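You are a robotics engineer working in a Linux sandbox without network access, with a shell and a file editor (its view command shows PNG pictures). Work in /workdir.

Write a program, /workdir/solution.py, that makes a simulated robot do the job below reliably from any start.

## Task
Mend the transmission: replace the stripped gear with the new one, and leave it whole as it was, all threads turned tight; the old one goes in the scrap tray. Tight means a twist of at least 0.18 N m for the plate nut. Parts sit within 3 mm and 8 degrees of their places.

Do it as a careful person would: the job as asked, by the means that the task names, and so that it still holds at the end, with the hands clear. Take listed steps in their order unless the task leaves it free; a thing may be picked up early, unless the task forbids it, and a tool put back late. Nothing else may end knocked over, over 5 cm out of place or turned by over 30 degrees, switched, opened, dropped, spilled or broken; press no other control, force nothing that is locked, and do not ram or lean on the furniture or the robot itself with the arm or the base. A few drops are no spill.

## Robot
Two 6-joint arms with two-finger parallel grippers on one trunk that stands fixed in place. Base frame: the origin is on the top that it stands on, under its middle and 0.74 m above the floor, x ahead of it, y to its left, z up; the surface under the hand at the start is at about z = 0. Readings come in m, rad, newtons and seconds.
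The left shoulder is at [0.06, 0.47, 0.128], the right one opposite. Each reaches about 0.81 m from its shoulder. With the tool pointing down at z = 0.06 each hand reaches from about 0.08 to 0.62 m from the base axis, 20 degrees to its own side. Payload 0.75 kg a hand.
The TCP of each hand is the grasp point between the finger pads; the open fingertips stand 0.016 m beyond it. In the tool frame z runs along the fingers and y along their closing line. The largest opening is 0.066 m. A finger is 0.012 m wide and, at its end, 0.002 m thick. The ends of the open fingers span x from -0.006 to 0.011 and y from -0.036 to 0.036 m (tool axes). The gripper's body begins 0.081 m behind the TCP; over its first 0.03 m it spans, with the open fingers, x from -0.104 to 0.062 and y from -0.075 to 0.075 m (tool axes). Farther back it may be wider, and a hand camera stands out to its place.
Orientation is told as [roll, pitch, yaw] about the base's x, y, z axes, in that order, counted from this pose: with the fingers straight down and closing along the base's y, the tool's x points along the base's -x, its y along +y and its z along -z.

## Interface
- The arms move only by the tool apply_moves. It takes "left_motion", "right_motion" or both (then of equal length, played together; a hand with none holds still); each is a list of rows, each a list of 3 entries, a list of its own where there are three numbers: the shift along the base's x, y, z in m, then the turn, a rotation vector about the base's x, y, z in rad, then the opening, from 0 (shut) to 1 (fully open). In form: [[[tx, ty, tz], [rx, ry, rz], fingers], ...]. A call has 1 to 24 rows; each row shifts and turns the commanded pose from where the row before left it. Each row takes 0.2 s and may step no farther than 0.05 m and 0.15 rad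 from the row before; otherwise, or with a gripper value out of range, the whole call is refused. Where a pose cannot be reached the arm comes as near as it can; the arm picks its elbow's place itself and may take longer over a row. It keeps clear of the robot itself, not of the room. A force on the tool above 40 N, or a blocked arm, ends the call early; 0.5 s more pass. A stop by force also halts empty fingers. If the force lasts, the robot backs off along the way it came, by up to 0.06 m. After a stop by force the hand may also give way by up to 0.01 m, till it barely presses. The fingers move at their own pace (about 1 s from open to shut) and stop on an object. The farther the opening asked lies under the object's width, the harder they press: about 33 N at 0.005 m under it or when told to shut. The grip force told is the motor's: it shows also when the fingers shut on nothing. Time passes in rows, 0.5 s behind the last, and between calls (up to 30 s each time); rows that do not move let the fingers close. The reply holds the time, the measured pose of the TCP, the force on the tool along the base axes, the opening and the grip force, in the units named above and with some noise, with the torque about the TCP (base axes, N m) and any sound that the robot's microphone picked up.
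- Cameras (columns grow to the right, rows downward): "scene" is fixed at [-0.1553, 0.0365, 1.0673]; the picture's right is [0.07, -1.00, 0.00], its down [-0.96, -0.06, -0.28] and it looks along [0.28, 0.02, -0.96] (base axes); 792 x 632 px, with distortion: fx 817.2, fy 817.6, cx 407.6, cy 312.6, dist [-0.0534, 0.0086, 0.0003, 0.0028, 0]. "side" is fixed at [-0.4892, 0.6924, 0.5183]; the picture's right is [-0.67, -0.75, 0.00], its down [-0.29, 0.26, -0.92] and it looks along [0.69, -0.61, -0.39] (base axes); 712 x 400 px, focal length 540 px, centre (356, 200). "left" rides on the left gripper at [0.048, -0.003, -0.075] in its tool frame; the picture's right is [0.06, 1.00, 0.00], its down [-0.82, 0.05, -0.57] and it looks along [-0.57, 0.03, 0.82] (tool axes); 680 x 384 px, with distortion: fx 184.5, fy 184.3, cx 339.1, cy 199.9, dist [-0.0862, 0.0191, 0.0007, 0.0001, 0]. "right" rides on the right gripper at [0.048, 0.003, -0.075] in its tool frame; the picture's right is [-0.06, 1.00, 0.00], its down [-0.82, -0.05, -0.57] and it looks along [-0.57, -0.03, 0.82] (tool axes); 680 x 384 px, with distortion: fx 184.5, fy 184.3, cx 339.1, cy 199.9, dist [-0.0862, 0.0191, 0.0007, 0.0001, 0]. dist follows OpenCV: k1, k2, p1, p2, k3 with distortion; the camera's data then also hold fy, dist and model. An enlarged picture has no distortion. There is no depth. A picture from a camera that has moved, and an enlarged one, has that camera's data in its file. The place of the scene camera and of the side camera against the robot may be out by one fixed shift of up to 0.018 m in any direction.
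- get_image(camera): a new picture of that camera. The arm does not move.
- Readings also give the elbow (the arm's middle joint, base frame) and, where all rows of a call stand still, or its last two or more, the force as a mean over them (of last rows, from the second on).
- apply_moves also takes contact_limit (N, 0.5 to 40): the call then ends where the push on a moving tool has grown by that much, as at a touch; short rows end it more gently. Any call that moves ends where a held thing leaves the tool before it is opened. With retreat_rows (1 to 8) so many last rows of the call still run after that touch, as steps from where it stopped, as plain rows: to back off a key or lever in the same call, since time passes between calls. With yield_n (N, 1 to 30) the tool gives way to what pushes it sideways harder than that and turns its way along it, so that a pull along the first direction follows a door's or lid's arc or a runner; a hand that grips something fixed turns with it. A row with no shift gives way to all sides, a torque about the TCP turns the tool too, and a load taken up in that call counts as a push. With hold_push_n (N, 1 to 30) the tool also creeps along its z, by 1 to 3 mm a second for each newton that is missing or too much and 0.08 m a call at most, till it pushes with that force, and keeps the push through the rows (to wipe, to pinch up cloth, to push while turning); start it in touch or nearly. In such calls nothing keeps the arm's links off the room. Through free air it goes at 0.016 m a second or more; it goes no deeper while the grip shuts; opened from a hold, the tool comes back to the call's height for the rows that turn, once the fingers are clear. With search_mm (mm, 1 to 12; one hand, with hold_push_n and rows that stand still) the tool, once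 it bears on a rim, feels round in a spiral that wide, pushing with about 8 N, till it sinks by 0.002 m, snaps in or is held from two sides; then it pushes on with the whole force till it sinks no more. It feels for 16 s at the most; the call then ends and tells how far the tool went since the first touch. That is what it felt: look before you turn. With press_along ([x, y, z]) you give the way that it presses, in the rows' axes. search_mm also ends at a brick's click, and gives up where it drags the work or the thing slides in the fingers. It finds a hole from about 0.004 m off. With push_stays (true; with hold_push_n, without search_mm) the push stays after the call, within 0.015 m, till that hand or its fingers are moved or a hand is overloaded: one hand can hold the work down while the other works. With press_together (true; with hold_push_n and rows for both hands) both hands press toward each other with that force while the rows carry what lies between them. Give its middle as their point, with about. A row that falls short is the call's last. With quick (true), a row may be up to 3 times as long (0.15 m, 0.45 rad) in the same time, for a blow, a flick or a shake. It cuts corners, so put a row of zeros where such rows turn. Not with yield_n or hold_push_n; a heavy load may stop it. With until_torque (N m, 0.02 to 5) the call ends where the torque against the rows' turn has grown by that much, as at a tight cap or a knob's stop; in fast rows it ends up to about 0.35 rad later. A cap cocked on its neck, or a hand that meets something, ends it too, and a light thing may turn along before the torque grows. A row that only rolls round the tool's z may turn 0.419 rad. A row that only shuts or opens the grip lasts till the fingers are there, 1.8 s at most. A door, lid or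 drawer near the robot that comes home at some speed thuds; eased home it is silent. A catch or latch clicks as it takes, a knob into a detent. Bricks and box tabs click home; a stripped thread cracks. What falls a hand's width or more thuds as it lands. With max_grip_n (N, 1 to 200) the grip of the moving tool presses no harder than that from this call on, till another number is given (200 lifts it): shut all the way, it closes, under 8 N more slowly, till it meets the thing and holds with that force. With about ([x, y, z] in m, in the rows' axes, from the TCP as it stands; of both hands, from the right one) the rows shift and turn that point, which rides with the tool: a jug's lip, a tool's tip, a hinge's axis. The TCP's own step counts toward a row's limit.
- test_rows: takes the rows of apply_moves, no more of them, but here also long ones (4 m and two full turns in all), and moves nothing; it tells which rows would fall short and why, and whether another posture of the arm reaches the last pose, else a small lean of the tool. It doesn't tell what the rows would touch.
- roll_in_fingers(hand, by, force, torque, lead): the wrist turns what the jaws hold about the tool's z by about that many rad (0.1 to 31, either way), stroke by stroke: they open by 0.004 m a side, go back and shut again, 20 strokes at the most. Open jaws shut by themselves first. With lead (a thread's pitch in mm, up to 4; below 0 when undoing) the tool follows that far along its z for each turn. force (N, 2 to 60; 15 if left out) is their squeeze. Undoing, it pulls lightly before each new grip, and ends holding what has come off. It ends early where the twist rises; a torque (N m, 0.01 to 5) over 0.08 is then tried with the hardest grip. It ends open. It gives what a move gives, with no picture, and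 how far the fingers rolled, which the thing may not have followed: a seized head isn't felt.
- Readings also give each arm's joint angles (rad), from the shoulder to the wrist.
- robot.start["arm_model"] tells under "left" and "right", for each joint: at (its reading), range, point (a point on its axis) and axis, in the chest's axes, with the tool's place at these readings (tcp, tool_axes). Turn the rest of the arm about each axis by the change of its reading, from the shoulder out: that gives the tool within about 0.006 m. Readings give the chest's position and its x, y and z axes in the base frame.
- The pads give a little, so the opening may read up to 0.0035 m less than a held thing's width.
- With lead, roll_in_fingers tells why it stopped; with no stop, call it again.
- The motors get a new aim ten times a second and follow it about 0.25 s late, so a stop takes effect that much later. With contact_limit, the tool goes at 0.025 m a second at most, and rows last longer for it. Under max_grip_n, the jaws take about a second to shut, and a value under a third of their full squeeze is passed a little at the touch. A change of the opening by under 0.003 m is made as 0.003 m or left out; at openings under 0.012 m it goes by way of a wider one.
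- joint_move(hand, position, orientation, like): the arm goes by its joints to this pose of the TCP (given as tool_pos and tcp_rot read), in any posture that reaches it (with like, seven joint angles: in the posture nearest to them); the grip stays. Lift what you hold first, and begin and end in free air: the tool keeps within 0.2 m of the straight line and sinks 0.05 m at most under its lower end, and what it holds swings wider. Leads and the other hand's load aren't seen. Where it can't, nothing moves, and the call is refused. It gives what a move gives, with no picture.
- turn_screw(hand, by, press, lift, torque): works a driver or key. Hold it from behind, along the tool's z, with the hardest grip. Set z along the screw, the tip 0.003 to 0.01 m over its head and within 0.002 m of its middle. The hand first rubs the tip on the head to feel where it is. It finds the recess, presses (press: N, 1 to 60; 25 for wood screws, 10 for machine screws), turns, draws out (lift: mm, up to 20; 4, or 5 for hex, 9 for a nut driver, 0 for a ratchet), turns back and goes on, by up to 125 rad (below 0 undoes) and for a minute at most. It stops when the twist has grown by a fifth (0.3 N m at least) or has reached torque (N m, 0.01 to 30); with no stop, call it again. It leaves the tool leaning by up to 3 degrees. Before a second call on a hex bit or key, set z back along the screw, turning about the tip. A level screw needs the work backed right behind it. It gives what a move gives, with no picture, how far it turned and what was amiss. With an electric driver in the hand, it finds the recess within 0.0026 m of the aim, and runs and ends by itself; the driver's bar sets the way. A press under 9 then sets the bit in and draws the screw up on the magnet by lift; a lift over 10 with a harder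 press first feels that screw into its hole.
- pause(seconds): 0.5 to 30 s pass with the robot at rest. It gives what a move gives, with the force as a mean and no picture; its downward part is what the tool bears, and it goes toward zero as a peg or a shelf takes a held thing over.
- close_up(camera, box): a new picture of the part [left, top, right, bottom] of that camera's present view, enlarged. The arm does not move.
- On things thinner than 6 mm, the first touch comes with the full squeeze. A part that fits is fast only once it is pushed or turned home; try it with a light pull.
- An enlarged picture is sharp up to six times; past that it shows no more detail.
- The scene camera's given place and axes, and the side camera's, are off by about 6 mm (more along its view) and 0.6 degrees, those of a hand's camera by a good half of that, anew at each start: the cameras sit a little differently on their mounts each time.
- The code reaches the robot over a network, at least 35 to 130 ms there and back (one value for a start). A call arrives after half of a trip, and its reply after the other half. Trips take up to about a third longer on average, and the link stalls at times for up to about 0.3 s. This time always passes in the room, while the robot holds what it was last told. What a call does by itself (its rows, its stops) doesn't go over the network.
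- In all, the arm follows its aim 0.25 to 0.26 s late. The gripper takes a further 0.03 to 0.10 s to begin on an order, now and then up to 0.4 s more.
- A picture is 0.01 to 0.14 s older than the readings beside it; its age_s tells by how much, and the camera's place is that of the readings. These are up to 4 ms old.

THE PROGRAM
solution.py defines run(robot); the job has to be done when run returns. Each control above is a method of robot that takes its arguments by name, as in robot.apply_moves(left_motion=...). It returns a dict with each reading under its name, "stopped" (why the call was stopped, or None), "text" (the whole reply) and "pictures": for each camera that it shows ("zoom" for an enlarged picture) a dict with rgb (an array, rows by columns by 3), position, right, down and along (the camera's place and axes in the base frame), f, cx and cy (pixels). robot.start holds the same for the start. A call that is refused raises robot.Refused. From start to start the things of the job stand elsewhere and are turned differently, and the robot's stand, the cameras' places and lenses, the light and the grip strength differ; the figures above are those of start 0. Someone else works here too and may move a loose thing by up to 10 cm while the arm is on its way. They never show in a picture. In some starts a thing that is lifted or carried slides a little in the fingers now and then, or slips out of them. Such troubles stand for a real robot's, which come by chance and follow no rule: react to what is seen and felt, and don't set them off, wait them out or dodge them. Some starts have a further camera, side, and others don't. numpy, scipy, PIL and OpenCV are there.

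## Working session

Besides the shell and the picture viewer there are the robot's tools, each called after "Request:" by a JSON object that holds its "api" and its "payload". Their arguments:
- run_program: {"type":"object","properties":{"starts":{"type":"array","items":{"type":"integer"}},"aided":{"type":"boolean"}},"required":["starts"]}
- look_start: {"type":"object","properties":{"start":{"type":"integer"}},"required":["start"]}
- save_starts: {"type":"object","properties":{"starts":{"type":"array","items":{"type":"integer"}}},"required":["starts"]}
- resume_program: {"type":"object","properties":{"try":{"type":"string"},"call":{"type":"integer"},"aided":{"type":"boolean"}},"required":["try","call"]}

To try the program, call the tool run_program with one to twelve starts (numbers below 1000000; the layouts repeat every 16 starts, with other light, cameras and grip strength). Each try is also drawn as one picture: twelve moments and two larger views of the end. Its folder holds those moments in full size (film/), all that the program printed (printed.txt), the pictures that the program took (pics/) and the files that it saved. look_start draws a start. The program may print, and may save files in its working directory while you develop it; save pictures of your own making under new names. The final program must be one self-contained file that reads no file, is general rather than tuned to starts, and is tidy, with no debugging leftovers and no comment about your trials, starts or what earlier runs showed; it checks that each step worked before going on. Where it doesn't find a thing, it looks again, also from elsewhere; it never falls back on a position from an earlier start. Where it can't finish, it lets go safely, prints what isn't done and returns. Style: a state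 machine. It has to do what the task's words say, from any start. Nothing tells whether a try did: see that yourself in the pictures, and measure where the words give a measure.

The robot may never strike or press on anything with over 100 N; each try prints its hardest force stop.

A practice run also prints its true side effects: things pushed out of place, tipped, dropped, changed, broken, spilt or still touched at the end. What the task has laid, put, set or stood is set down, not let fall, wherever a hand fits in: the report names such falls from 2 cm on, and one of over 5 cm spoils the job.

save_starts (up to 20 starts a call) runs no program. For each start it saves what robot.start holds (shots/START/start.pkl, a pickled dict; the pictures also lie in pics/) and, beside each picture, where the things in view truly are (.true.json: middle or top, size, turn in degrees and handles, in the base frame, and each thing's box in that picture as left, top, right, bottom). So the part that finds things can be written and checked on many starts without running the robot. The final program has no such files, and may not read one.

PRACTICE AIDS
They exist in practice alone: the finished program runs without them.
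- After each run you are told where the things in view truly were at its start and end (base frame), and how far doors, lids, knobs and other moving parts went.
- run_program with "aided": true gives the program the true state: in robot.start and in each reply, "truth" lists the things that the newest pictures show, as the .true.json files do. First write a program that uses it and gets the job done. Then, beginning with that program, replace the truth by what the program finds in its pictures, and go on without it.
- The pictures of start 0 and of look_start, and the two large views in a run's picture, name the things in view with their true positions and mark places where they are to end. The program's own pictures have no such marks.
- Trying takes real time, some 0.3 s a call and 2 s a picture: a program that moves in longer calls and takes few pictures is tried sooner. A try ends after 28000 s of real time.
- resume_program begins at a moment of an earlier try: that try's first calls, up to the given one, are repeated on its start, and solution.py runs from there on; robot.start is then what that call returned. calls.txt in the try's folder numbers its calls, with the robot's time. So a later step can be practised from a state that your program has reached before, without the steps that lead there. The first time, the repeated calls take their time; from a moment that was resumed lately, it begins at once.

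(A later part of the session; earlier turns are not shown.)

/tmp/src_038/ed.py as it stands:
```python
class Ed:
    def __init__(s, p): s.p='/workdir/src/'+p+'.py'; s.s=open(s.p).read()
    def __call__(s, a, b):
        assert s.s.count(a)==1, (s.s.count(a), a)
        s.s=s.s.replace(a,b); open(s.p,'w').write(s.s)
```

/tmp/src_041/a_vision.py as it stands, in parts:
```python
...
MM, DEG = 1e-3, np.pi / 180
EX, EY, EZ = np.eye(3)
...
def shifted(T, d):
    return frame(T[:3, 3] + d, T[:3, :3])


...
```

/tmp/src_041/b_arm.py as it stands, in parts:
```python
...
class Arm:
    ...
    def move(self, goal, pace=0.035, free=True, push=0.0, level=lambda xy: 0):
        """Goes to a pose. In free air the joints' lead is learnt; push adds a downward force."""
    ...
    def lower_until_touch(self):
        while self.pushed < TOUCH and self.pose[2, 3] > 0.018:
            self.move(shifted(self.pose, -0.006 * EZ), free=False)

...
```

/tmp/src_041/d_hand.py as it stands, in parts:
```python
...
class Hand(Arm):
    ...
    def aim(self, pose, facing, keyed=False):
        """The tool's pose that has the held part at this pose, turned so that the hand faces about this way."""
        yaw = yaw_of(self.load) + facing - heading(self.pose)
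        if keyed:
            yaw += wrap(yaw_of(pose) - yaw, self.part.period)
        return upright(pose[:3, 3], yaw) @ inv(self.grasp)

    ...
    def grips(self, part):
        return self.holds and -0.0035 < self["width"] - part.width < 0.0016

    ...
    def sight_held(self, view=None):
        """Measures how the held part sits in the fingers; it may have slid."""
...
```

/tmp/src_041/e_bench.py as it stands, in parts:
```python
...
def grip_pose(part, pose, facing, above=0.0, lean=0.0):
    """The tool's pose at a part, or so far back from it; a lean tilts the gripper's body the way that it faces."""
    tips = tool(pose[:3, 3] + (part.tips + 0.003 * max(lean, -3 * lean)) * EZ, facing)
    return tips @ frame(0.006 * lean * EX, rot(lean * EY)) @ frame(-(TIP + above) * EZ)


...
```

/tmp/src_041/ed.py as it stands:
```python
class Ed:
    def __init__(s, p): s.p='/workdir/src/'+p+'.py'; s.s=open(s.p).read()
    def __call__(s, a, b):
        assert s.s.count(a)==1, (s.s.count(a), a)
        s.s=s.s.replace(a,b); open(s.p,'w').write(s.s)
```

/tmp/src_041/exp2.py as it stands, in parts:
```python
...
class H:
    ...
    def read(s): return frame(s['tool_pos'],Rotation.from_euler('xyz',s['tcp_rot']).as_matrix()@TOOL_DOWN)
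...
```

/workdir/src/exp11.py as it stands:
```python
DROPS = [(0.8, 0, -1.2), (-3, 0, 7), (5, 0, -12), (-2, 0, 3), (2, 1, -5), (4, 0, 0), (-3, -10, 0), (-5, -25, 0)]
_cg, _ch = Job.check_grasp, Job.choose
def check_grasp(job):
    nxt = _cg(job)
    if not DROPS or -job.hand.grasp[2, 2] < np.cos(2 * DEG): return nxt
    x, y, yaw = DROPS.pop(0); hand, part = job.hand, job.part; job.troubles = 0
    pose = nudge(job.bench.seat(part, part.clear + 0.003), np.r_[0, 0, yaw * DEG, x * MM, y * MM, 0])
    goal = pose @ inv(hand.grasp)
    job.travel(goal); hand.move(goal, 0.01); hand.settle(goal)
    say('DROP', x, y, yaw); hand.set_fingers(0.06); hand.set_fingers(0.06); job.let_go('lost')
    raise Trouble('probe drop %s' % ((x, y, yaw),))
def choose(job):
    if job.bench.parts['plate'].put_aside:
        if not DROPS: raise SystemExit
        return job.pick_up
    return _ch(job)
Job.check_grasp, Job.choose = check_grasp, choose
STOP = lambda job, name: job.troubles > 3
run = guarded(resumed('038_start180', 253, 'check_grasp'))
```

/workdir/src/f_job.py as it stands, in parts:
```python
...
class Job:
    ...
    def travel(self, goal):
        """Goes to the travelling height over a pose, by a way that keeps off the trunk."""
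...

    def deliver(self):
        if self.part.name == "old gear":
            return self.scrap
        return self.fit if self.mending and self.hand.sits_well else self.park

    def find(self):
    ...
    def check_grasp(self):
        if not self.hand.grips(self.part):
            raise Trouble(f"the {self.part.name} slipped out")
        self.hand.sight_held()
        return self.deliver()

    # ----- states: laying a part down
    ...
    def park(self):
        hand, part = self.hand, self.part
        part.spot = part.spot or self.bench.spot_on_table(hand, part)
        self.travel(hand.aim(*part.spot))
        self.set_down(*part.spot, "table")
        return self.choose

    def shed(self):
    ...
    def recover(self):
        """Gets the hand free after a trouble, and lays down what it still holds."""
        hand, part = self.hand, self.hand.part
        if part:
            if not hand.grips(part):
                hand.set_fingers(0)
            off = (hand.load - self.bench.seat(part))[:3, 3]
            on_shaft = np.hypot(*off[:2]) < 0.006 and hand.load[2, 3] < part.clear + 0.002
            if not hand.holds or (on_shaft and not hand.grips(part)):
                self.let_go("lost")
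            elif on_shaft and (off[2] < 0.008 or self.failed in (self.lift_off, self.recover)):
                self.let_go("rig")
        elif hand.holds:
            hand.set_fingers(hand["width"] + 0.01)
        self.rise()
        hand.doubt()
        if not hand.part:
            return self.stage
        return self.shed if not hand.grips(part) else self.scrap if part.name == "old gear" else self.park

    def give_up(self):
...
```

```bash
cd /workdir && cat src/b_arm.py && cat src/dev.py
```

```text
# --------------------------------------------------------------------------- arms

TOOL_DOWN = np.diag([-1.0, 1, -1])
JOINTS = [0, 1, 3, 4, 5, 6]
FULL_OPENING = 0.066
TOUCH, SIDE_TOUCH = 9.0, 19.0                            # more force than friction alone shows
PASSING = np.radians([0.1, 0.15, 0.15, 0.3, 0.3, 0.3])   # joint errors that change with posture and load

# A soft joint needs its aim to lead it: to bear the arm's weight (sag) and to overcome its friction
# (slack). Both have a fixed part and a part that grows with each metre of lever.
SAG = np.radians([[0, 0.5, 0.1, 0, 0, 0], [0, 3.1, 2, 0, 0, 0]])
SLACK = np.radians([[0.14, 0.3, 0.42, 0.14, 0.22, 0.16], [0, 1, 0, 0, 0, 0]])
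STIFFNESS = np.array([480.0, 480, 480, 80, 80, 80])      # N m per rad of lead


class Trouble(Exception):
    """A step did not go as it should."""


def tool(p, yaw):
    return frame(p, rot(yaw * EZ) @ TOOL_DOWN)


def heading(T):
    return yaw_of(T[:3, :3] @ TOOL_DOWN)


class Arm:
    """One arm, steered joint by joint so that its friction can be led.

    Its poses are true ones: the readings corrected by steady and by passing joint offsets and
    by a shift of the base, which a Kalman filter learns from the hand camera's pictures.
    """

    def __init__(self, robot, side):
        self.robot, self.side, self.reply = robot, side, robot.start
        model, chest = robot.start["arm_model"][side], np.array(robot.start["chest position"])
        self.zero, self.limits, self.points, axes = (
            np.array(model[key])[JOINTS] for key in ("at", "range", "point", "axis"))
        self.points = self.points + chest
        self.axes = axes / np.linalg.norm(axes, axis=1, keepdims=True)
        self.home = frame(model["tcp"] + chest, Rotation.from_matrix(np.transpose(model["tool_axes"])).as_matrix())
        self.passing, self.steady, self.base = np.zeros(6), np.zeros(6), np.eye(4)
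        self.cov = np.diag(np.r_[PASSING, np.radians([1.2, 1, 1, 3, 3, 3, 2]), 10 * MM, 10 * MM, 1.5 * MM] ** 2)
        self.drift, self.friction = np.zeros(6), np.ones(6)
        self.opening, self.q = FULL_OPENING, self.zero
        self.take_reply(robot.start)
        self.command, self.adrift = self.reading(), True

    def __getitem__(self, name):
        return self.reply[f"{self.side}_{name}"]

    def reading(self):
        return frame(self["tool_pos"], Rotation.from_euler("xyz", self["tcp_rot"]).as_matrix() @ TOOL_DOWN)

    def take_reply(self, reply):
        self.reply, before = reply, self.q
        q = np.array(self["joint angles"])[JOINTS]
        T, J = self.chain(q)
        J = J[3:]
        self.q = q + J.T @ np.linalg.solve(J @ J.T + 0.09 * np.eye(3), between(T, self.reading())[3:])
        kept = np.exp(-np.linalg.norm(self.q - before) / 0.8 - 0.02)
        self.passing = kept * self.passing
        self.cov[:6] *= kept
        self.cov[:, :6] *= kept
        self.cov[:6, :6] += np.diag((1 - kept ** 2) * PASSING ** 2)

    # ----- kinematics

    def chain(self, q):
        """The tool's pose at these joint angles, and the Jacobian in the tool's axes."""
        G, axes, points = np.eye(4), [], []
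        for axis, point, R in zip(self.axes, self.points, rot(self.axes * (q - self.zero)[:, None])):
            axes.append(G[:3, :3] @ axis)
            points.append(apply(G, point))
            G = G @ frame(point - R @ point, R)
        T = G @ self.home
        return T, np.c_[axes @ T[:3, :3], np.cross(axes, T[:3, 3] - points) @ T[:3, :3]].T

    @property
    def offsets(self):
        return self.steady + self.passing

    def pose_at(self, q):
        return self.base @ self.chain(q + self.offsets)[0]

    @property
    def pose(self):
        return self.pose_at(self.q)

    def solve(self, T, q=None):
        """The joint angles for a true pose, nearest to q or else with the elbow up; None if out of reach."""
        goal, fresh = inv(self.base) @ T, q is None
        if fresh:
            ahead, aim = self.home[:2, 3] - self.points[0, :2], goal[:2, 3] - self.points[0, :2]
            swing = wrap(np.arctan2(*aim[::-1]) - np.arctan2(*ahead[::-1])) * self.axes[0, 2]
            q = np.array([self.zero[0] + swing, 0.3, 1.6, 0, 1.25, 0]) - self.offsets
            q[5] += wrap(heading(goal) - heading(self.chain(q + self.offsets)[0])) * np.sign(self.axes[5, 2])
        for _ in range(25):
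            now, J = self.chain(q + self.offsets)
            miss = between(now, goal)
            if np.abs(miss).max() < 1e-6:
                if fresh:
                    q[5] = wrap(q[5])
                room = np.minimum(q - self.limits[:, 0], self.limits[:, 1] - q)
                return q if room.min() > 0.04 and room[2] > 0.12 else None
            step = np.linalg.solve(J.T @ J + 1e-7 * np.eye(6), J.T @ miss)
            q = q + step * min(1, 0.3 / np.abs(step).max())
        return None

    def reaches(self, T):
        """Whether the arm gets to this pose with its elbow bent and its wrist not wound up."""
        q = self.solve(T)
        return q is not None and q[2] > 40 * DEG and abs(q[5]) < 160 * DEG

    # ----- calibration

    def sensitivity(self):
        """How the tool's true pose changes with the filter's state."""
        T, J = self.chain(self.q + self.offsets)
        return np.c_[J, J, adjoint(inv(T))[:, 2:]]

    def learn(self, H, spread_before, change, spread_after):
        """Takes in a measurement that moved a quantity H @ state and narrowed its spread."""
        gain = self.cov @ H.T @ np.linalg.inv(spread_before)
        x = gain @ change
        self.passing, self.steady = self.passing + x[:6], self.steady + x[6:12]
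        self.base = nudge(self.base, np.r_[0, 0, x[12:]])
        self.cov = self.cov - gain @ (spread_before - spread_after) @ gain.T

    def doubt(self):
        """Opens the filter to new pictures again."""
        self.cov[6:12, 6:12] += np.diag(PASSING ** 2)

    # ----- motion

    def row(self, T):
        """The row that takes the commanded pose to T, in the four decimals that the robot takes."""
        shift, turn = T[:3, 3] - self.command[:3, 3], rotvec(T[:3, :3] @ self.command[:3, :3].T)
        return [shift.round(4).tolist(), turn.round(4).tolist(), float(self.opening / FULL_OPENING)]

    def allowed(self, goal):
        """Whether the robot would go straight to this pose, rather than stop short to keep clear of itself."""
        q = self.solve(goal)
        if q is None:
            return False
        row = self.row(self.chain(self.aims(q))[0])
        return "fall short" not in self.robot.test_rows(**{f"{self.side}_motion": [row]})["text"]

    def play(self, joint_rows, openings=None, **options):
        """Sends these joint aims as rows; tells whether they all ran."""
        rows = []
        for q, self.opening in zip(joint_rows, openings or [self.opening] * len(joint_rows)):
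            rows.append(self.row(self.chain(q)[0]))
            self.command = frame(self.command[:3, 3] + rows[-1][0], rot(rows[-1][1]) @ self.command[:3, :3])
        if any(np.linalg.norm(shift) > 0.049 or np.linalg.norm(turn) > 0.147 for shift, turn, _ in rows):
            options["quick"] = True
        while rows:
            self.take_reply(self.robot.apply_moves(**{f"{self.side}_motion": rows[:24]}, **options))
            rows = rows[24:]
            if self.reply["stopped"] or "out of reach" in self.reply["text"]:
                # The arm holds on where it is, and the lead that bears its weight is only roughly known.
                self.command, self.adrift = self.chain(self.rest)[0], True
                return False
        return True

    def resync(self):
        """Makes sure of the commanded pose after a call that ended early. For free air only."""
        self.drift = np.zeros(6)
        T = self.chain(self.rest)[0]
        angles = Rotation.from_matrix(T[:3, :3] @ TOOL_DOWN).as_euler("xyz")
        self.take_reply(self.robot.joint_move(hand=self.side, position=T[:3, 3].tolist(),
                                              orientation=angles.tolist(), like=list(self["joint angles"])))
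        self.command, self.adrift = T, False

    def path(self, goal, pace, level):
        """Joint angles along the way to a pose, pace metres apart: straight, but rising and falling with level(xy)."""
        end = self.solve(goal)
        if end is None:
            raise Trouble(f"the {self.side} arm cannot reach {goal[:3, 3].round(3)}")
        start, roll = self.pose, np.r_[np.zeros(5), end[5] - self.q[5]]
        x = between(start, self.pose_at(end - roll))
        n = int(max(np.linalg.norm(x[3:]) / pace, np.linalg.norm(x[:3]) / 0.1, abs(roll[5]) / 0.3)) + 1
        q, way = self.q, [self.q]
        for t in np.arange(1, n + 1) / n:
            pose = nudge(start, t * x)
            pose[2, 3] += level(pose[:2, 3]) - (1 - t) * level(start[:2, 3]) - t * level(goal[:2, 3])
            q = self.solve(pose, q)
            if q is None:
                q = self.q + t * (end - roll - self.q)
            way.append(q + t * roll)
        return np.array(way)

    def lever(self, q):
        """How fast each joint lifts the tool."""
        T, J = self.chain(q + self.offsets)
        return J[3:].T @ T[2, :3]

    def aims(self, q, direction=0, push=0.0):
        """The aims that bring joints moving in this direction to q, and press down there with so many newtons."""
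        lever = self.lever(q)
        slack = self.friction * (SLACK[0] + SLACK[1] * np.abs(lever))
        return q + self.drift + SAG[0] + SAG[1] * lever + slack * direction - push * lever / STIFFNESS

    @property
    def rest(self):
        return self.aims(self.q)

    @property
    def pushed(self):
        """The upward force on the tool."""
        return self["contact_force"][2]

    @property
    def touches(self):
        return abs(self.pushed) > TOUCH or np.hypot(*self["contact_force"][:2]) > SIDE_TOUCH

    def move(self, goal, pace=0.035, free=True, push=0.0, level=lambda xy: 0):
        """Goes to a pose. In free air the joints' lead is learnt; push adds a downward force."""
        way = self.path(goal, pace, level)
        J = self.chain(way[-1] + self.offsets)[1]
        lever = np.maximum(np.linalg.norm(J[3:], axis=0), 0.05)
        travel = np.ptp(way, axis=0) * lever
        far = travel.max() > 0.03
        moving = travel > np.array([0.9, 0.9, 0.9, 0, 0, 0.3]) * MM
        if not far:
            # Stiff joints with little to do stay as they are; the wrist makes up for them.
            weighted = J / np.array([DEG, DEG, DEG, 0.3 * MM, 0.3 * MM, MM])[:, None]
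            change = np.where(moving, 0, way[0] - way[-1])
            change[moving] = -np.linalg.lstsq(weighted[:, moving], weighted @ change, rcond=None)[0]
            way = way + np.linspace(0, 1, len(way))[:, None] * change
            moving &= np.abs(way[-1] - way[0]) * lever > 0.15 * MM
        direction = np.sign(np.diff(way, axis=0)) * moving
        if not self.play(list(map(self.aims, way[1:], direction, np.linspace(0, push, len(way))[1:]))):
            raise Trouble(f"the {self.side} arm was stopped: {self.reply['stopped'] or 'out of reach'}")
        if free and not self.touches:
            short = ((way[-1] - self.q) * moving).clip(-0.02, 0.02)
            self.drift = (self.drift + 0.5 * short).clip(-1.5 * DEG, 1.5 * DEG)
            if not far:
                self.friction = (self.friction + 0.15 * short * direction[-1] / SLACK.sum(0)).clip(0.6, 1.6)

    def miss(self, goal):
        """How far the tool is from a pose: sideways, in height and in angle."""
        T = self.pose
        d = T[:3, 3] - goal[:3, 3]
        return np.hypot(*d[:2]), abs(d[2]), np.linalg.norm(between(goal, T)[:3])

    def settle(self, goal, sideways=0.7 * MM, height=1.5 * MM, angle=0.8 * DEG, tries=6):
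        """Corrects the pose until it is this near the goal or the tool touches something."""
        for _ in range(tries):
            if np.all(np.less(self.miss(goal), (sideways, height, angle))) or self.touches:
                break
            self.move(goal)

    def lower_until_touch(self):
        while self.pushed < TOUCH and self.pose[2, 3] > 0.018:
            self.move(shifted(self.pose, -0.006 * EZ), free=False)

    def twist(self, angle, push=0.0, step=0.4, **options):
        """Turns the tool about its own axis, anticlockwise from above; tells whether it got all the way."""
        rest = self.aims(self.q, push=push)
        turns = np.linspace(0, angle, int(abs(angle) / step) + 2)[1:] * np.sign(self.axes[5, 2])
        return self.play([rest + turn * np.eye(6)[5] for turn in turns], **options)

    def lifts(self):
        """Pulls lightly; tells whether the held part comes up."""
        before = self.pose
        self.move(shifted(before, 0.005 * EZ), 0.003, free=False)
        return self.pose[2, 3] - before[2, 3] > 0.003

    def press(self, force):
        """Presses down harder and harder, until something snaps in or the push reads this much."""
        q = self.q
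        for push in range(12, 80, 6):
            if not self.play([self.aims(q, push=push)] * 2) or "snap" in self.reply["text"] or self.pushed > force:
                break
        self.play([self.aims(q)] * 3)

    def torque_up(self, torque):
        """Turns clockwise in small steps until the twist reads this much; tells whether it about did."""
        peak = 0.0
        for step in range(20):
            self.twist(-0.085, step=0.045)
            peak = max(peak, self["moment"][2])
            if peak > torque or (step > 5 and peak < 0.3 * torque):
                break
        return peak > 0.8 * torque

    def jiggle(self, push=12.0):
        """Presses down while the wrist circles and rocks, so that a part finds its way past a chamfer."""
        rest = self.aims(self.q, push=push)
        self.play([rest + min(t / 3, 1) * DEG * np.array([0, 0, 0, 1.2 * np.cos(t), 1.2 * np.sin(t), 3 * np.sin(2 * t)])
                   for t in np.arange(1, 15) * 0.9] + [rest])

    def set_fingers(self, opening):
        """Lets the joints rest, then opens or shuts the fingers."""
        self.play([self.rest] * 4, [self.opening] * 2 + [np.clip(opening, 0, FULL_OPENING)] * 2)


# ---- development hooks
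import pickle, time, os, sys, traceback
LOG = open('log.txt', 'w', buffering=1)
DATA, MOVES, FITS, PICS = [], [], [], {}
BASE = [0]
np.set_printoptions(suppress=True, linewidth=200)
def say(*a): print(*a, file=LOG)
def num(robot): return BASE[0] + robot._n
def where():
    f = sys._getframe(2); names = []
    while f and len(names) < 3:
        if f.f_code.co_name == 'run': break
        if f.f_code.co_name not in ('play', '<module>', 'logged', 'wrapped', 'move', 'state'): names.append(f.f_code.co_name)
        f = f.f_back
    return '<'.join(names)
def eul(T): return (Rotation.from_matrix(T[:3, :3]).as_euler('xyz') / DEG).round(1)
def mm(T): return (T[:3, 3] * 1e3).round(1)
_take = Arm.take_reply
def logged(s, o):
    _take(s, o); T = s.pose
    ex = [l for l in o['text'].split('\n') if not l.startswith(('left_', 'right_', 'chest', 'time', 'left joints allow', 'right joints allow', 'truth', 'stops so far'))]
    lag = (s.command[:3, 3] - s['tool_pos']) * 1e3 if hasattr(s, 'command') else np.zeros(3)
    say(num(s.robot), s.side[0], where(), 't%.0f' % o['time_s'], mm(T), eul(T[:3, :3] @ TOOL_DOWN), *(('load', mm(s.load), eul(s.load)) if getattr(s, 'part', None) else ()),
        'lag', lag.round(1), 'F', s['contact_force'], 'Mz', s['moment'][2], 'w', s['width'], s['finger_force'], ex or '')
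Arm.take_reply = logged
_play = Arm.play
def play(s, rows, *a, **k):
    before = s.q; out = _play(s, rows, *a, **k)
    MOVES.append(dict(side=s.side, before=before, rows=np.array(rows[-3:]), q=s.q, drift=s.drift, friction=s.friction, adrift=s.adrift, F=s['contact_force'], M=s['moment'], where=where(), held=s.part and s.part.name, ok=out, n=num(s.robot)))
    return out
Arm.play = play
_fit = Fit.__init__
def fit_init(s, *a, **k): _fit(s, *a, **k); FITS.append(s)
Fit.__init__ = fit_init
_view = View.__init__
def view_init(s, p): _view(s, p); s.pic = p
View.__init__ = view_init
UNIT = np.r_[[DEG] * 3, [MM] * 3]
def spy(cls, name):
    inner = getattr(cls, name)
    def wrapped(me, *a, **k):
        s = me if cls is Hand else me.hand
        FITS.clear(); T = s.pose; before = dict(mount=s.mount, grasp=s.grasp, cov=s.cov.copy(), true=T); t = time.time()
        part = a[0] if a and isinstance(a[0], Thing) else s.part
        out = inner(me, *a, **k)
        if not FITS: return out
        f = max(FITS, key=lambda f: f.merit)
        if name == 'sight_held': extra = 'grasp %s %s change %s' % (mm(s.grasp), eul(TOOL_DOWN @ s.grasp[:3, :3]), (between(before['grasp'], s.grasp) / UNIT).round(1))
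        elif name == 'calibrate_camera': extra = str((between(before['mount'], s.mount) / UNIT).round(1))
        elif name == 'pose_on_rig': extra = 'proud %s %s %s' % (None if out is None else round((out[2, 3] - part.foot) * 1e3, 1), eul(f.view.pose @ f.pose), mm(f.view.pose @ f.pose - me.bench.seat(part)))
        else: extra = 'moved %s %s' % (((s.pose - T)[:3, 3] * 1e3).round(1), (between(T, s.pose)[:3] / DEG).round(2))
        ok = out is not None and out is not False
        if name == 'sight_lying' and ok: extra += ' at %s %s off %s' % (mm(out), eul(out)[2], mm(out - a[1]))
        if name == 'sight_fixed' and sys._getframe(1).f_code.co_name == 'sight_lying': return out
        say(num(s.robot), '   ', name, part.name if part else '', ok, 'share %.2f n %d strain %.1f fits %d %.1fs' % (f.share, f.count, f.strain, len(FITS), time.time() - t), extra)
        pic = dict(f.view.pic); pic['rgb'] = cv2.imencode('.jpg', pic['rgb'], [cv2.IMWRITE_JPEG_QUALITY, 97, cv2.IMWRITE_JPEG_SAMPLING_FACTOR, cv2.IMWRITE_JPEG_SAMPLING_FACTOR_444])[1]
        DATA.append(dict(before, tag=name + ' ' + (part.name if part else ''), side=s.side, n=num(s.robot), pic=pic, covered=np.packbits(f.view.covered), pose=f.pose, edges=f.edges, good=getattr(f, 'good', None), ok=ok, w=s['width'], q=s.q,
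                         args=[x for x in a if isinstance(x, (np.ndarray, float))], fitted=[p.name for p in JOB.bench.fitted], rig=JOB.bench.rig.pose, after=s.pose))
        return out
    setattr(cls, name, wrapped)
for name in ('calibrate_camera', 'sight_fixed', 'sight_lying', 'sight_held'): spy(Hand, name)
spy(Job, 'pose_on_rig')
def snapshot(job, state):
    b = job.bench
    thing = lambda t: {k: v for k, v in t.__dict__.items() if k in ('pose', 'place', 'home', 'spot', 'side', 'heading', 'jammed', 'shunned')}
    return dict(state=state, n=num(job.robot), pics=PICS, hands={k: dict({a: v for a, v in h.__dict__.items() if a not in ('robot', 'part', 'lens')}, part=h.part and h.part.name, reply={a: v for a, v in h.reply.items() if a != 'pictures'}) for k, h in job.hands.items()},
                parts={k: thing(p) for k, p in b.parts.items()}, tray=thing(b.tray), rig=thing(b.rig), bench={k: v for k, v in b.__dict__.items() if k not in ('parts', 'tray', 'rig')},
                job=dict({k: v for k, v in job.__dict__.items() if k not in ('robot', 'hands', 'bench') and not callable(v)}, calls={k: v.__name__ for k, v in job.__dict__.items() if callable(v) and k != 'robot'}, hand=job.hand.side, part=job.part and job.part.name))
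def restore(robot, S):
    global JOB
    job = JOB = Job.__new__(Job); job.robot = robot; job.hands = {}; PICS.update(S['pics']); BASE[0] = S['n'] - 1
    for k, d in S['hands'].items():
        h = job.hands[k] = Hand.__new__(Hand); h.__dict__.update(d); h.robot = robot; h.lens = View(PICS[k])
    b = job.bench = Bench(job.hands.values()); b.__dict__.update(S['bench']); b.tray.__dict__.update(S['tray']); b.rig.__dict__.update(S['rig'])
    for k, d in S['parts'].items(): b.parts[k].__dict__.update(d)
    for h in job.hands.values(): h.part = b.parts.get(h.part)
    job.stage, job.failed = job.choose, None; job.__dict__.update(S['job']); job.__dict__.update({k: getattr(job, v) for k, v in S['job'].get('calls', {}).items()}); job.__dict__.pop('calls', None)
    job.hand = job.hands[job.hand]; job.part = b.parts.get(job.part)
    for h in job.hands.values():
        if h is job.hand and 'time_s' in robot.start and h.side + '_width' in robot.start: h.take_reply(robot.start)
    return job
STATES = []
def watch(name):
    inner = getattr(Job, name)
    def state(job):
        say('=====', num(job.robot), name, job.part.name if job.part else '')
        S = snapshot(job, name); S['pics'] = None; STATES.append(pickle.dumps(S))
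        if STOP(job, name): raise SystemExit
        try: return inner(job)
        except (Trouble, job.robot.Refused) as e: say('!!!!!', num(job.robot), name, e); raise
    state.__name__ = name; setattr(Job, name, state)
STOP = lambda job, name: False
def watch_all():
    for name in 'wake find_rig calibrate take_stock choose find grip_on_rig unscrew lift_off pick_up check_grasp park shed scrap fit press_home tighten check_seat inspect recover give_up'.split():
        if hasattr(Job, name): watch(name)
def load_state(run, n, state=None):
    pics, states = pickle.load(open('/workdir/runs/%s/states.pkl' % run, 'rb'))
    S = [S for S in map(pickle.loads, states) if S['n'] == n and state in (None, S['state'])][0]; S['pics'] = pics
    return S
def szoom(robot, cam, p, h, tag=''):
    if cam not in PICS: return
    v = View(PICS[cam]); box = v.box_round(np.array(p) + h * np.vstack([np.eye(3), -np.eye(3)]))
    if box: DATA.append(dict(tag=tag, side=cam, pic=robot.close_up(camera=cam, box=box)['pictures']['zoom'], n=num(robot)))
def guarded(body):
    def run(robot):
        watch_all(); t = time.time()
        try: body(robot)
        except SystemExit: pass
        except Exception: say(traceback.format_exc()); print(traceback.format_exc()[-1500:])
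        finally:
            pickle.dump(DATA, open('data.pkl', 'wb')); pickle.dump(MOVES, open('moves.pkl', 'wb')); pickle.dump((PICS, STATES), open('states.pkl', 'wb'))
            print('calls', num(robot), 'real %.0f s' % (time.time() - t))
    return run
def fresh(robot):
    global JOB
    PICS.update(robot.start['pictures']); JOB = Job(robot); JOB.run(JOB.wake)
def resumed(run, n, state=None):
    def body(robot):
        S = load_state(run, n, state); job = restore(robot, S); job.run(getattr(job, S['state']))
    return body
run = guarded(fresh)
```

```bash
cd /workdir && python3 - <<'E'
exec(open('/workdir/src/ed.py').read())
rep=Ed('f_job')
rep('''        self.hand.sight_held()
        return self.deliver()
''','''        self.hand.sight_held()
        return self.deliver()
''')
rep('''    def deliver(self):
        if self.part.name == "old gear":
''','''    def deliver(self):
        if self.hand.cocked:
            return self.shed
        if self.part.name == "old gear":
''')
rep('''        self.travel(hand.aim(*part.spot))
        hand.move(shifted(hand.aim(*part.spot), 0.05 * EZ), 0.02)
        hand.lower_until_touch()
''','''        self.travel(grip_pose(part, *part.spot))
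        hand.move(grip_pose(part, *part.spot, 0.05), 0.02)
        hand.lower_until_touch()
''')
rep('''        return self.shed if not hand.grips(part) else self.scrap if part.name == "old gear" else self.park
''','''        return self.shed if hand.cocked else self.scrap if part.name == "old gear" else self.park
''')
rep=Ed('d_hand')
rep('''    @property
    def sits_well(self):
''','''    @property
    def cocked(self):
        """Whether the held part is caught by the wrong faces, or much higher by one finger than by the other."""
        return not self.grips(self.part) or abs(self.grasp[1, 2]) > np.sin(12 * DEG)

    @property
    def sits_well(self):
''')
E
./mk.sh src/exp11.py; grep -n "DROP\|=====\|!!!!!\|sight_held\|pose_on_rig" runs/044_start180/log.txt | cut -c1-220 | head -70; cat src/c_models.py | sed -n 1,210p
```

```text
1881 solution.py
2:===== 253 check_grasp plate
3:254     sight_held plate True share 0.90 n 182 strain 0.2 fits 1 1.0s grasp [-1.3 -0.1 17.2] [  0.7  -0.1 -90. ] change [ 0.3  0.1  0.   0.1 -0.1  0.1]
8:DROP 0.8 0 -1.2
12:!!!!! 261 check_grasp probe drop (0.8, 0, -1.2)
13:===== 261 recover plate
15:===== 262 choose plate
16:===== 262 find plate
19:265     pose_on_rig plate True share 0.91 n 200 strain 0.8 fits 1 0.7s proud 0.2 [0.2 0.1 1.4] [0.3 0.1 0.2]
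20:===== 265 choose plate
21:===== 265 grip_on_rig plate
24:268     pose_on_rig plate True share 0.86 n 189 strain 0.2 fits 1 0.7s proud 0.3 [0.  0.  1.4] [0.2 0.1 0.3]
30:===== 273 lift_off plate
36:===== 278 check_grasp plate
37:279     sight_held plate True share 0.91 n 202 strain 0.4 fits 1 0.8s grasp [ 0.  -0.  18.3] [  0.2   0.1 -90.1] change [ 0.1  0.1  0.1  0.1 -0.7 -0.2]
42:DROP -3 0 7
46:!!!!! 286 check_grasp probe drop (-3, 0, 7)
47:===== 286 recover plate
49:===== 287 choose plate
50:===== 287 find plate
53:290     pose_on_rig plate True share 0.84 n 201 strain 11.8 fits 12 2.0s proud 19.5 [ -5.  -23.5  14.1] [-4.2 -0.8 19.5]
54:===== 290 choose plate
55:===== 290 grip_on_rig plate
58:293     pose_on_rig plate True share 0.85 n 203 strain 11.6 fits 12 2.4s proud 19.2 [ -5.  -23.6  13.8] [-4.1 -0.4 19.2]
64:===== 298 lift_off plate
69:===== 302 check_grasp plate
70:303     sight_held plate True share 0.84 n 184 strain 55.8 fits 1 0.8s grasp [-0.4 -2.7  8.7] [ -1. -24. -90.] change [ 3.9 -0.4 -0.   2.6  1.  -0.6]
71:===== 303 park plate
76:309     sight_held plate True share 0.89 n 188 strain 0.4 fits 1 1.1s grasp [-0.5 -2.9  8.8] [ -0.8 -24.2 -90. ] change [ 0.2 -0.3  0.   0.1  0.1 -0.2]
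78:!!!!! 310 park the place for the plate is not free
79:===== 310 recover plate
81:===== 311 park plate
84:315     sight_held plate True share 0.91 n 191 strain 5.6 fits 1 0.8s grasp [-0.7 -3.   8.9] [ -0.7 -25.8 -89.9] change [ 0.1 -1.6  0.1  0.1  0.2 -0.2]
86:!!!!! 316 park the place for the plate is not free
87:===== 316 recover plate
89:===== 317 park plate
92:321     sight_held plate True share 0.89 n 182 strain 1.1 fits 1 0.9s grasp [-0.5 -3.   8.7] [ -0.9 -26.5 -89.8] change [-0.1 -0.7  0.1  0.1 -0.2  0.2]
94:!!!!! 322 park the place for the plate is not free
95:===== 322 recover plate


# --------------------------------------------------------------------------- the transmission
# Its frame has the origin on the table under its middle and y along its length. A part's frame
# has the origin in the middle of its foot and x toward a corner of its bore.

MID_SHAFT, OUT_SHAFT, MOTOR, STUD = 0.0137, -0.0244, 0.048, 0.0859
MID_TOP, OUT_HEX, OUT_TOP, STUD_TOP, PLATE_TOP = 0.1198, 0.1355, 0.1455, 0.1279, 0.1165
MODULE = 0.00127


def cog(z, teeth, tip, root, channel, phase=0.0, widths=(0.00066, 0.00138), side=1):
    tooth = np.array([[root, -widths[1], z], [tip, -widths[0], z], [tip, widths[0], z], [root, widths[1], z]])
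    turns = rot((phase + np.arange(teeth)[:, None] * 2 * np.pi / teeth) * EZ)
    return polygon(np.einsum("kij,nj->kni", turns, tooth).reshape(-1, 3), channel, 1, side)


def spur(z, teeth, channel, phase=0.0):
    tip = MODULE * (teeth + 2) / 2
    return cog(z, teeth, tip, tip - 0.00275, channel, phase)


def bore(z, channel):
    return polygon(ring(z * EZ, 0.00756, 6), channel, 5)


def holes(z, pitch, channel):
    return np.vstack([circle(c, 0.004, channel, 10) for c in ring(z * EZ, pitch, 6, 30 * DEG)])


def oblong(x0, x1, y0, y1, z):
    return np.array([[x0, y0, z], [x1, y0, z], [x1, y1, z], [x0, y1, z]])


def drum(r, foot, top, channel):
    """A cylinder: its outline, and the near half of the rim of its top."""
    def edges(eye):
        toward, half = np.arctan2(eye[1], eye[0]), np.arccos(min(1, r / np.hypot(*eye[:2])))
        return np.vstack([circle(top * EZ, r, channel, 28, arc=(toward + half, toward + 2 * np.pi - half)),
                          circle(foot * EZ, r, channel, 24, arc=(toward - 0.9 * half, toward + 0.9 * half)),
                          circle(top * EZ, r, LIGHT, 16, arc=(toward - 0.8 * half, toward + 0.8 * half))])
    return edges


def fixed(*edges):
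    edges = np.vstack(edges)
    return lambda eye: edges


KNOB, KNOB_FOOT = (cog(z, 12, 0.013, 0.0114, channel, 0, (0.00094, 0.0023))
                   for z, channel in ((0.0201, ANY), (0.0063, DARK)))
NUT_HOLE = circle(0.0201 * EZ, 0.00326, DARK, 20)
BEARINGS = np.vstack([circle([0, y, 0.0095], r, channel, 28, side) for y in (MID_SHAFT, OUT_SHAFT)
                      for r, channel, side in ((0.0141, BLUE, -1), (0.0119, RED, 1))])
PLATE = np.vstack([BEARINGS] + [edges for s in (-1, 1) for edges in (
    line([s * 0.0218, -0.098, 0.009], [s * 0.0218, 0.098, 0.009], -s * EX, ANY, 50),
    line([-0.02, s * 0.0999, 0.009], [0.02, s * 0.0999, 0.009], -s * EY, ANY, 20),
    circle([0, s * STUD, 0.009], 0.0033, BLUE, 16, -1))])


def nut_edges(eye):
    near = KNOB_FOOT[:, :2] @ eye[:2] > 0.009 * np.hypot(*eye[:2])
    return np.vstack([KNOB, NUT_HOLE, KNOB_FOOT[near]])


def pulley_edges(eye):
    return np.vstack([drum(0.0213, 0.0002, 0.0181, RED)(eye), bore(0.0181, DARK)])


def spacer_edges(eye):
    return np.vstack([drum(0.0105, 0.0005, 0.0099, YELLOW)(eye), circle(0.0104 * EZ, 0.00815, ANY, 24)])


@dataclass(eq=False)
class Thing:
    name: str
    edges: callable       # its edge model as seen from a point
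    face: np.ndarray      # a flat edge model to search for it
    radius: float         # its outline is a rectangle of these half sides, grown by this radius
    height: float
    period: float         # the least turn after which it looks the same; 0 if it is round
    half: tuple = (0, 0)
    doubt: float = 0.4    # mm by which its model may be out in height
    pose: np.ndarray = None

    def hull(self, grow=0.0):
        """Points on and round the thing."""
        rim = ring(0 * EZ, self.radius + grow, 16, 0.1)
        rim[:, :2] += np.sign(rim[:, :2]) * self.half
        if any(self.half):
            rim = np.vstack([rim * [j, k, 1] for j in (1, 0.3) for k in (1, 0.75, 0.5, 0.25)])
        return np.vstack([rim - grow * EZ, rim + (self.height + grow) * EZ])

    def prism(self, pose):
        return [*pose[:2, 3], yaw_of(pose), *self.half, self.radius, pose[2, 3] + self.height]

    def turns(self, yaw):
        """All the turns at which to look for it, as near to this one as may be."""
        return yaw + np.arange(-self.period / 2, self.period / 2 + 1e-6, 6 * DEG)


@dataclass(eq=False)
class Part(Thing):
    width: float = 0.0    # what the fingers read on it
    tips: float = 0.002   # how high over its foot the fingertips take it
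    y: float = 0.0        # where its foot sits in the transmission
    foot: float = 0.0
    clear: float = 0.0    # the top of what it slides over
    entry: float = 0.0    # where the fit gets close
    keyed: bool = False   # it goes on only at certain turns
    side: str = ""        # the arm that handles it, and that hand's heading at the transmission
    heading: float = 0.0
    swing: tuple = ()     # for a nut, the headings between which the hand can turn it
    place: str = "rig"    # rig, hand, table, tray or lost
    home: bool = True     # on the rig, it is seated and fastened
    jammed: bool = False  # on the rig, it has to come off again
    spot: tuple = None    # its pose and the hand's heading where it is put aside
    shunned: tuple = ()   # headings at which the hand failed to take it where it lies

    @property
    def put_aside(self):
        return self.place == "table" and self.spot and np.hypot(*(self.pose - self.spot[0])[:2, 3]) < 0.02


def gear(name, teeth, pitch, colour, **more):
    radius = MODULE * (teeth + 2) / 2
    edges = fixed(spur(0.0127, teeth, ANY), holes(0.0127, pitch, ANY), bore(0.0127, ANY))
    face = np.vstack([holes(0.0127, pitch, DARK), bore(0.0127, DARK), circle(0.0127 * EZ, radius - MODULE, colour)])
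    return Part(name, edges, face, radius, 0.0127, 60 * DEG, keyed=True, **more)


def nut(y, swing, side, heading):
    return Part(f"{side} nut", nut_edges, np.vstack([KNOB, NUT_HOLE, NUT_HOLE]), 0.013, 0.0201, 30 * DEG,
                width=0.0233, tips=0.008, y=y, foot=PLATE_TOP, clear=STUD_TOP, entry=STUD_TOP,
                side=side, heading=heading, swing=tuple(np.radians(swing)))


def make_parts():
    left, right = dict(side="left", heading=-90 * DEG), dict(side="right", heading=90 * DEG)
    middle, out = dict(y=MID_SHAFT, clear=MID_TOP, entry=MID_TOP), dict(y=OUT_SHAFT, clear=OUT_TOP, entry=OUT_HEX)
    return {part.name: part for part in (
        nut(STUD, (-200, 60), **left), nut(-STUD, (-75, 135), **right),
        Part("keeper", drum(0.011, 0.0005, 0.0142, GREEN), circle(0.015 * EZ, 0.011, GREEN),
             0.011, 0.0152, 0, width=0.0211, tips=0.003, foot=0.1358, **dict(out, entry=OUT_TOP), **right),
        Part("pulley", pulley_edges, np.vstack([circle(0.0181 * EZ, 0.0212, RED), bore(0.0181, DARK)]),
             0.0213, 0.0181, 60 * DEG, width=0.0406, foot=0.117, keyed=True, **out, **right),
        Part("plate", fixed(PLATE), BEARINGS, 0.002, 0.009, 180 * DEG, (0.02, 0.098),
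             width=0.0435, foot=0.1075, keyed=True, **dict(out, y=0), **right),
        Part("spacer", spacer_edges, np.vstack([circle(0.01 * EZ, 0.0105, YELLOW), circle(0.01 * EZ, 0.008, DARK)]),
             0.0105, 0.0102, 0, width=0.0198, foot=0.0965, **out, **right),
        gear("output gear", 36, 0.0142, ANY, width=0.0435, foot=0.0838, **out, **right),
        Part("pinion", fixed(spur(0.0235, 24, LIGHT, 7.5 * DEG), bore(0.0235, ANY)),
             np.vstack([circle(0.0235 * EZ, 0.0152, YELLOW), bore(0.0235, DARK)]),
             0.0165, 0.0235, 60 * DEG, width=0.0285, tips=0.009, foot=0.0828, keyed=True, **middle, **left),
        gear("old gear", 42, 0.0165, RED, width=0.0518, foot=0.0701, **middle, side="right", heading=-60 * DEG),
        gear("new gear", 42, 0.0165, LIGHT, width=0.0518, foot=0.0701, **middle, **left,
             place="lost", home=False))}


def make_tray():
    rim = polygon(oblong(-0.0557, 0.0557, -0.0657, 0.0657, 0.025), RED, 22)
    foot = polygon(oblong(-0.0497, 0.0497, -0.0597, 0.0597, 0.001), RED, 22)

    def outline(eye):
        wall_shows = (np.cross(rim[:, 3:6], rim[:, :3] - foot[:, :3]) * (eye - rim[:, :3])).sum(1) > 0
        return np.where(wall_shows[:, None], foot, rim)
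    return Thing("scrap tray", outline, rim, 0.005, 0.025, 180 * DEG, (0.05, 0.06), doubt=4)


FRAME = np.vstack(
    [polygon(oblong(-0.034, -0.0259, -0.0601, 0, 0.0665), BLUE, 10, -1),
     polygon(ring([0, MID_SHAFT, MID_TOP], 0.0054, 6, 90 * DEG), ANY, 4),
     circle([0, OUT_SHAFT, OUT_TOP], 0.003, ANY, 16), circle([0, MOTOR, 0.0825], 0.0026, LIGHT, 12)]
    + [circle([0, y, 0.0675], 0.01527, BLUE, 28, -1) for y in (MID_SHAFT, OUT_SHAFT)]
    + [edges for s in (-1, 1) for edges in (
        circle([0, s * STUD, STUD_TOP], 0.00202, ANY, 16),
        polygon(ring([0, s * STUD, 0.1068], 0.00706, 6), BLUE, 3, -1),
        line([s * 0.0369, -0.098, 0.0638], [s * 0.0369, 0.098, 0.0638], -s * EX, BLUE, 50),
        line([-0.033, s * 0.1048, 0.0638], [0.033, s * 0.1048, 0.0638], -s * EY, BLUE, 20))])
POSTS = [(0, MID_SHAFT, 0.0073, 0.067, 0.117), (0, OUT_SHAFT, 0.0073, 0.067, 0.133),
         (0, OUT_SHAFT, 0.004, 0.13, 0.1435), (0, OUT_SHAFT, 0.01, 0.067, 0.0838), (0, MOTOR, 0.009, 0.07, 0.082)]
POSTS += [(0, s * STUD, *size) for s in (-1, 1) for size in ((0.007, 0.066, 0.1065), (0.003, 0.1, 0.1265))]


def unhidden_on_rig(edges, eye, parts):
    """The edges, in the transmission's frame, that neither its own posts nor these parts on it hide."""
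    posts = [(0, p.y, p.radius + 0.0005, p.foot, p.foot + p.height) for p in parts if p.name != "plate"]
    boxes = [(np.array([-0.0225, -0.1005, p.foot]), np.array([0.0225, 0.1005, PLATE_TOP]))
             for p in parts if p.name == "plate"]
    return unhidden(edges, eye, POSTS + posts, boxes)


def rig_model(parts):
    """The edge model of the transmission with these parts on it."""
    def edges(eye):
        shown = [unhidden_on_rig(FRAME, eye, parts)]
        for part in parts:
            if part.name in ("plate", "keeper"):
                seat = upright([0, part.y, part.foot])
                others = [other for other in parts if other is not part]
                shown.append(unhidden_on_rig(moved(seat, part.edges(eye - seat[:3, 3])), eye, others))
        return np.vstack(shown)
    return edges


def make_rig(parts):
    """The whole transmission, which is found by the blue plate with its red bearing."""
    face = np.vstack([polygon(oblong(-0.022, 0.022, -0.1, 0.1, PLATE_TOP), BLUE, 14),
                      moved(upright([0, 0, 0.1075]), BEARINGS[:len(BEARINGS) // 2])])
    return Thing("transmission", rig_model(parts), face, 0.002, 0.067, 360 * DEG, (0.035, 0.103))
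```

Request:
{"api": "resume_program", "payload": {"try": "038_start180", "call": 252}}

```text
start 180: the program ran to its end; ended at 753 s after 351 calls; force stops 0; side effects: none; picture: runs/045_start180/film.png
truly, at the start (base frame, m): new gear middle [0.075, 0.309, 0.006], turned 80.0 degrees; brass pinion middle [0.14, 0.074, 0.094], turned -90.0 degrees; output gear middle [0.14, 0.036, 0.09], turned -90.0 degrees; bearing plate middle [0.14, 0.06, 0.112], turned -90.0 degrees; output pulley middle [0.14, 0.036, 0.126], turned -90.0 degrees; plate nut middle [0.14, 0.146, 0.127], turned -90.0 degrees; plate nut middle [0.14, -0.026, 0.127], turned -90.0 degrees; shaft keeper middle [0.14, 0.036, 0.144], turned -90.0 degrees; stripped gear middle [0.14, 0.074, 0.076], turned -90.0 degrees; scrap tray top [0.225, -0.22, 0.004], turned -90.0 degrees; leaflet middle [0.298, 0.283, 0.133], turned -88.0 degrees; scrap tray middle [0.225, -0.22, 0.013], turned -90.0 degrees; pine blank middle [0.4, -0.24, 0.01], turned 91.0 degrees; cordless driver middle [0.533, 0.187, 0.028], turned 90.0 degrees; wood screw middle [0.57, -0.09, 0.076], turned to 0.0 degrees (shut 0.0, open 3240.0); pine blank middle [0.4, -0.35, 0.01], turned 83.0 degrees
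truly, at the end (base frame, m): lower sleeve middle [0.14, 0.035, 0.077], turned -90.0 degrees; new gear middle [0.075, 0.309, 0.006], turned 80.0 degrees; brass pinion middle [0.14, 0.074, 0.094], turned -90.0 degrees; output gear middle [0.14, 0.035, 0.09], turned -90.0 degrees; gear spacer middle [0.141, 0.035, 0.102], turned -89.0 degrees; bearing plate middle [0.065, 0.05, 0.005], turned -81.0 degrees; output pulley middle [-0.031, -0.256, 0.009], turned -132.0 degrees; plate nut middle [-0.025, 0.28, 0.01], turned -167.0 degrees; plate nut middle [-0.031, -0.196, 0.01], turned 50.0 degrees; shaft keeper middle [0.117, -0.268, 0.008], turned -92.0 degrees; stripped gear middle [0.14, 0.074, 0.076], turned -90.0 degrees; scrap tray top [0.225, -0.22, 0.004], turned -90.0 degrees; leaflet middle [0.298, 0.283, 0.133], turned -88.0 degrees; scrap tray middle [0.225, -0.22, 0.013], turned -90.0 degrees; pine blank middle [0.4, -0.24, 0.01], turned 91.0 degrees
truly, parts that move: wood screw turns from 0 (shut) to 3240 (open) degrees: 0 at the start, 0 to 0 on the way, 0 at the end
check_grasp: probe drop (0.8, 0, -1.2)
check_grasp: probe drop (-3, 0, 7)
pick_up: the right arm was stopped: stopped in row 4 (right hand): the held thing left the tool; the commanded pose is now the measured one
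check_grasp: probe drop (5, 0, -12)
check_grasp: probe drop (-2, 0, 3)
check_grasp: probe drop (2, 1, -5)
check_grasp: probe drop (4, 0, 0)
check_grasp: probe drop (-3, -10, 0)
pick_up: the plate lies too near the robot
pick_up: the plate lies too near the robot
pick_up: the plate lies too near the robot
calls 604 real 488 s
```

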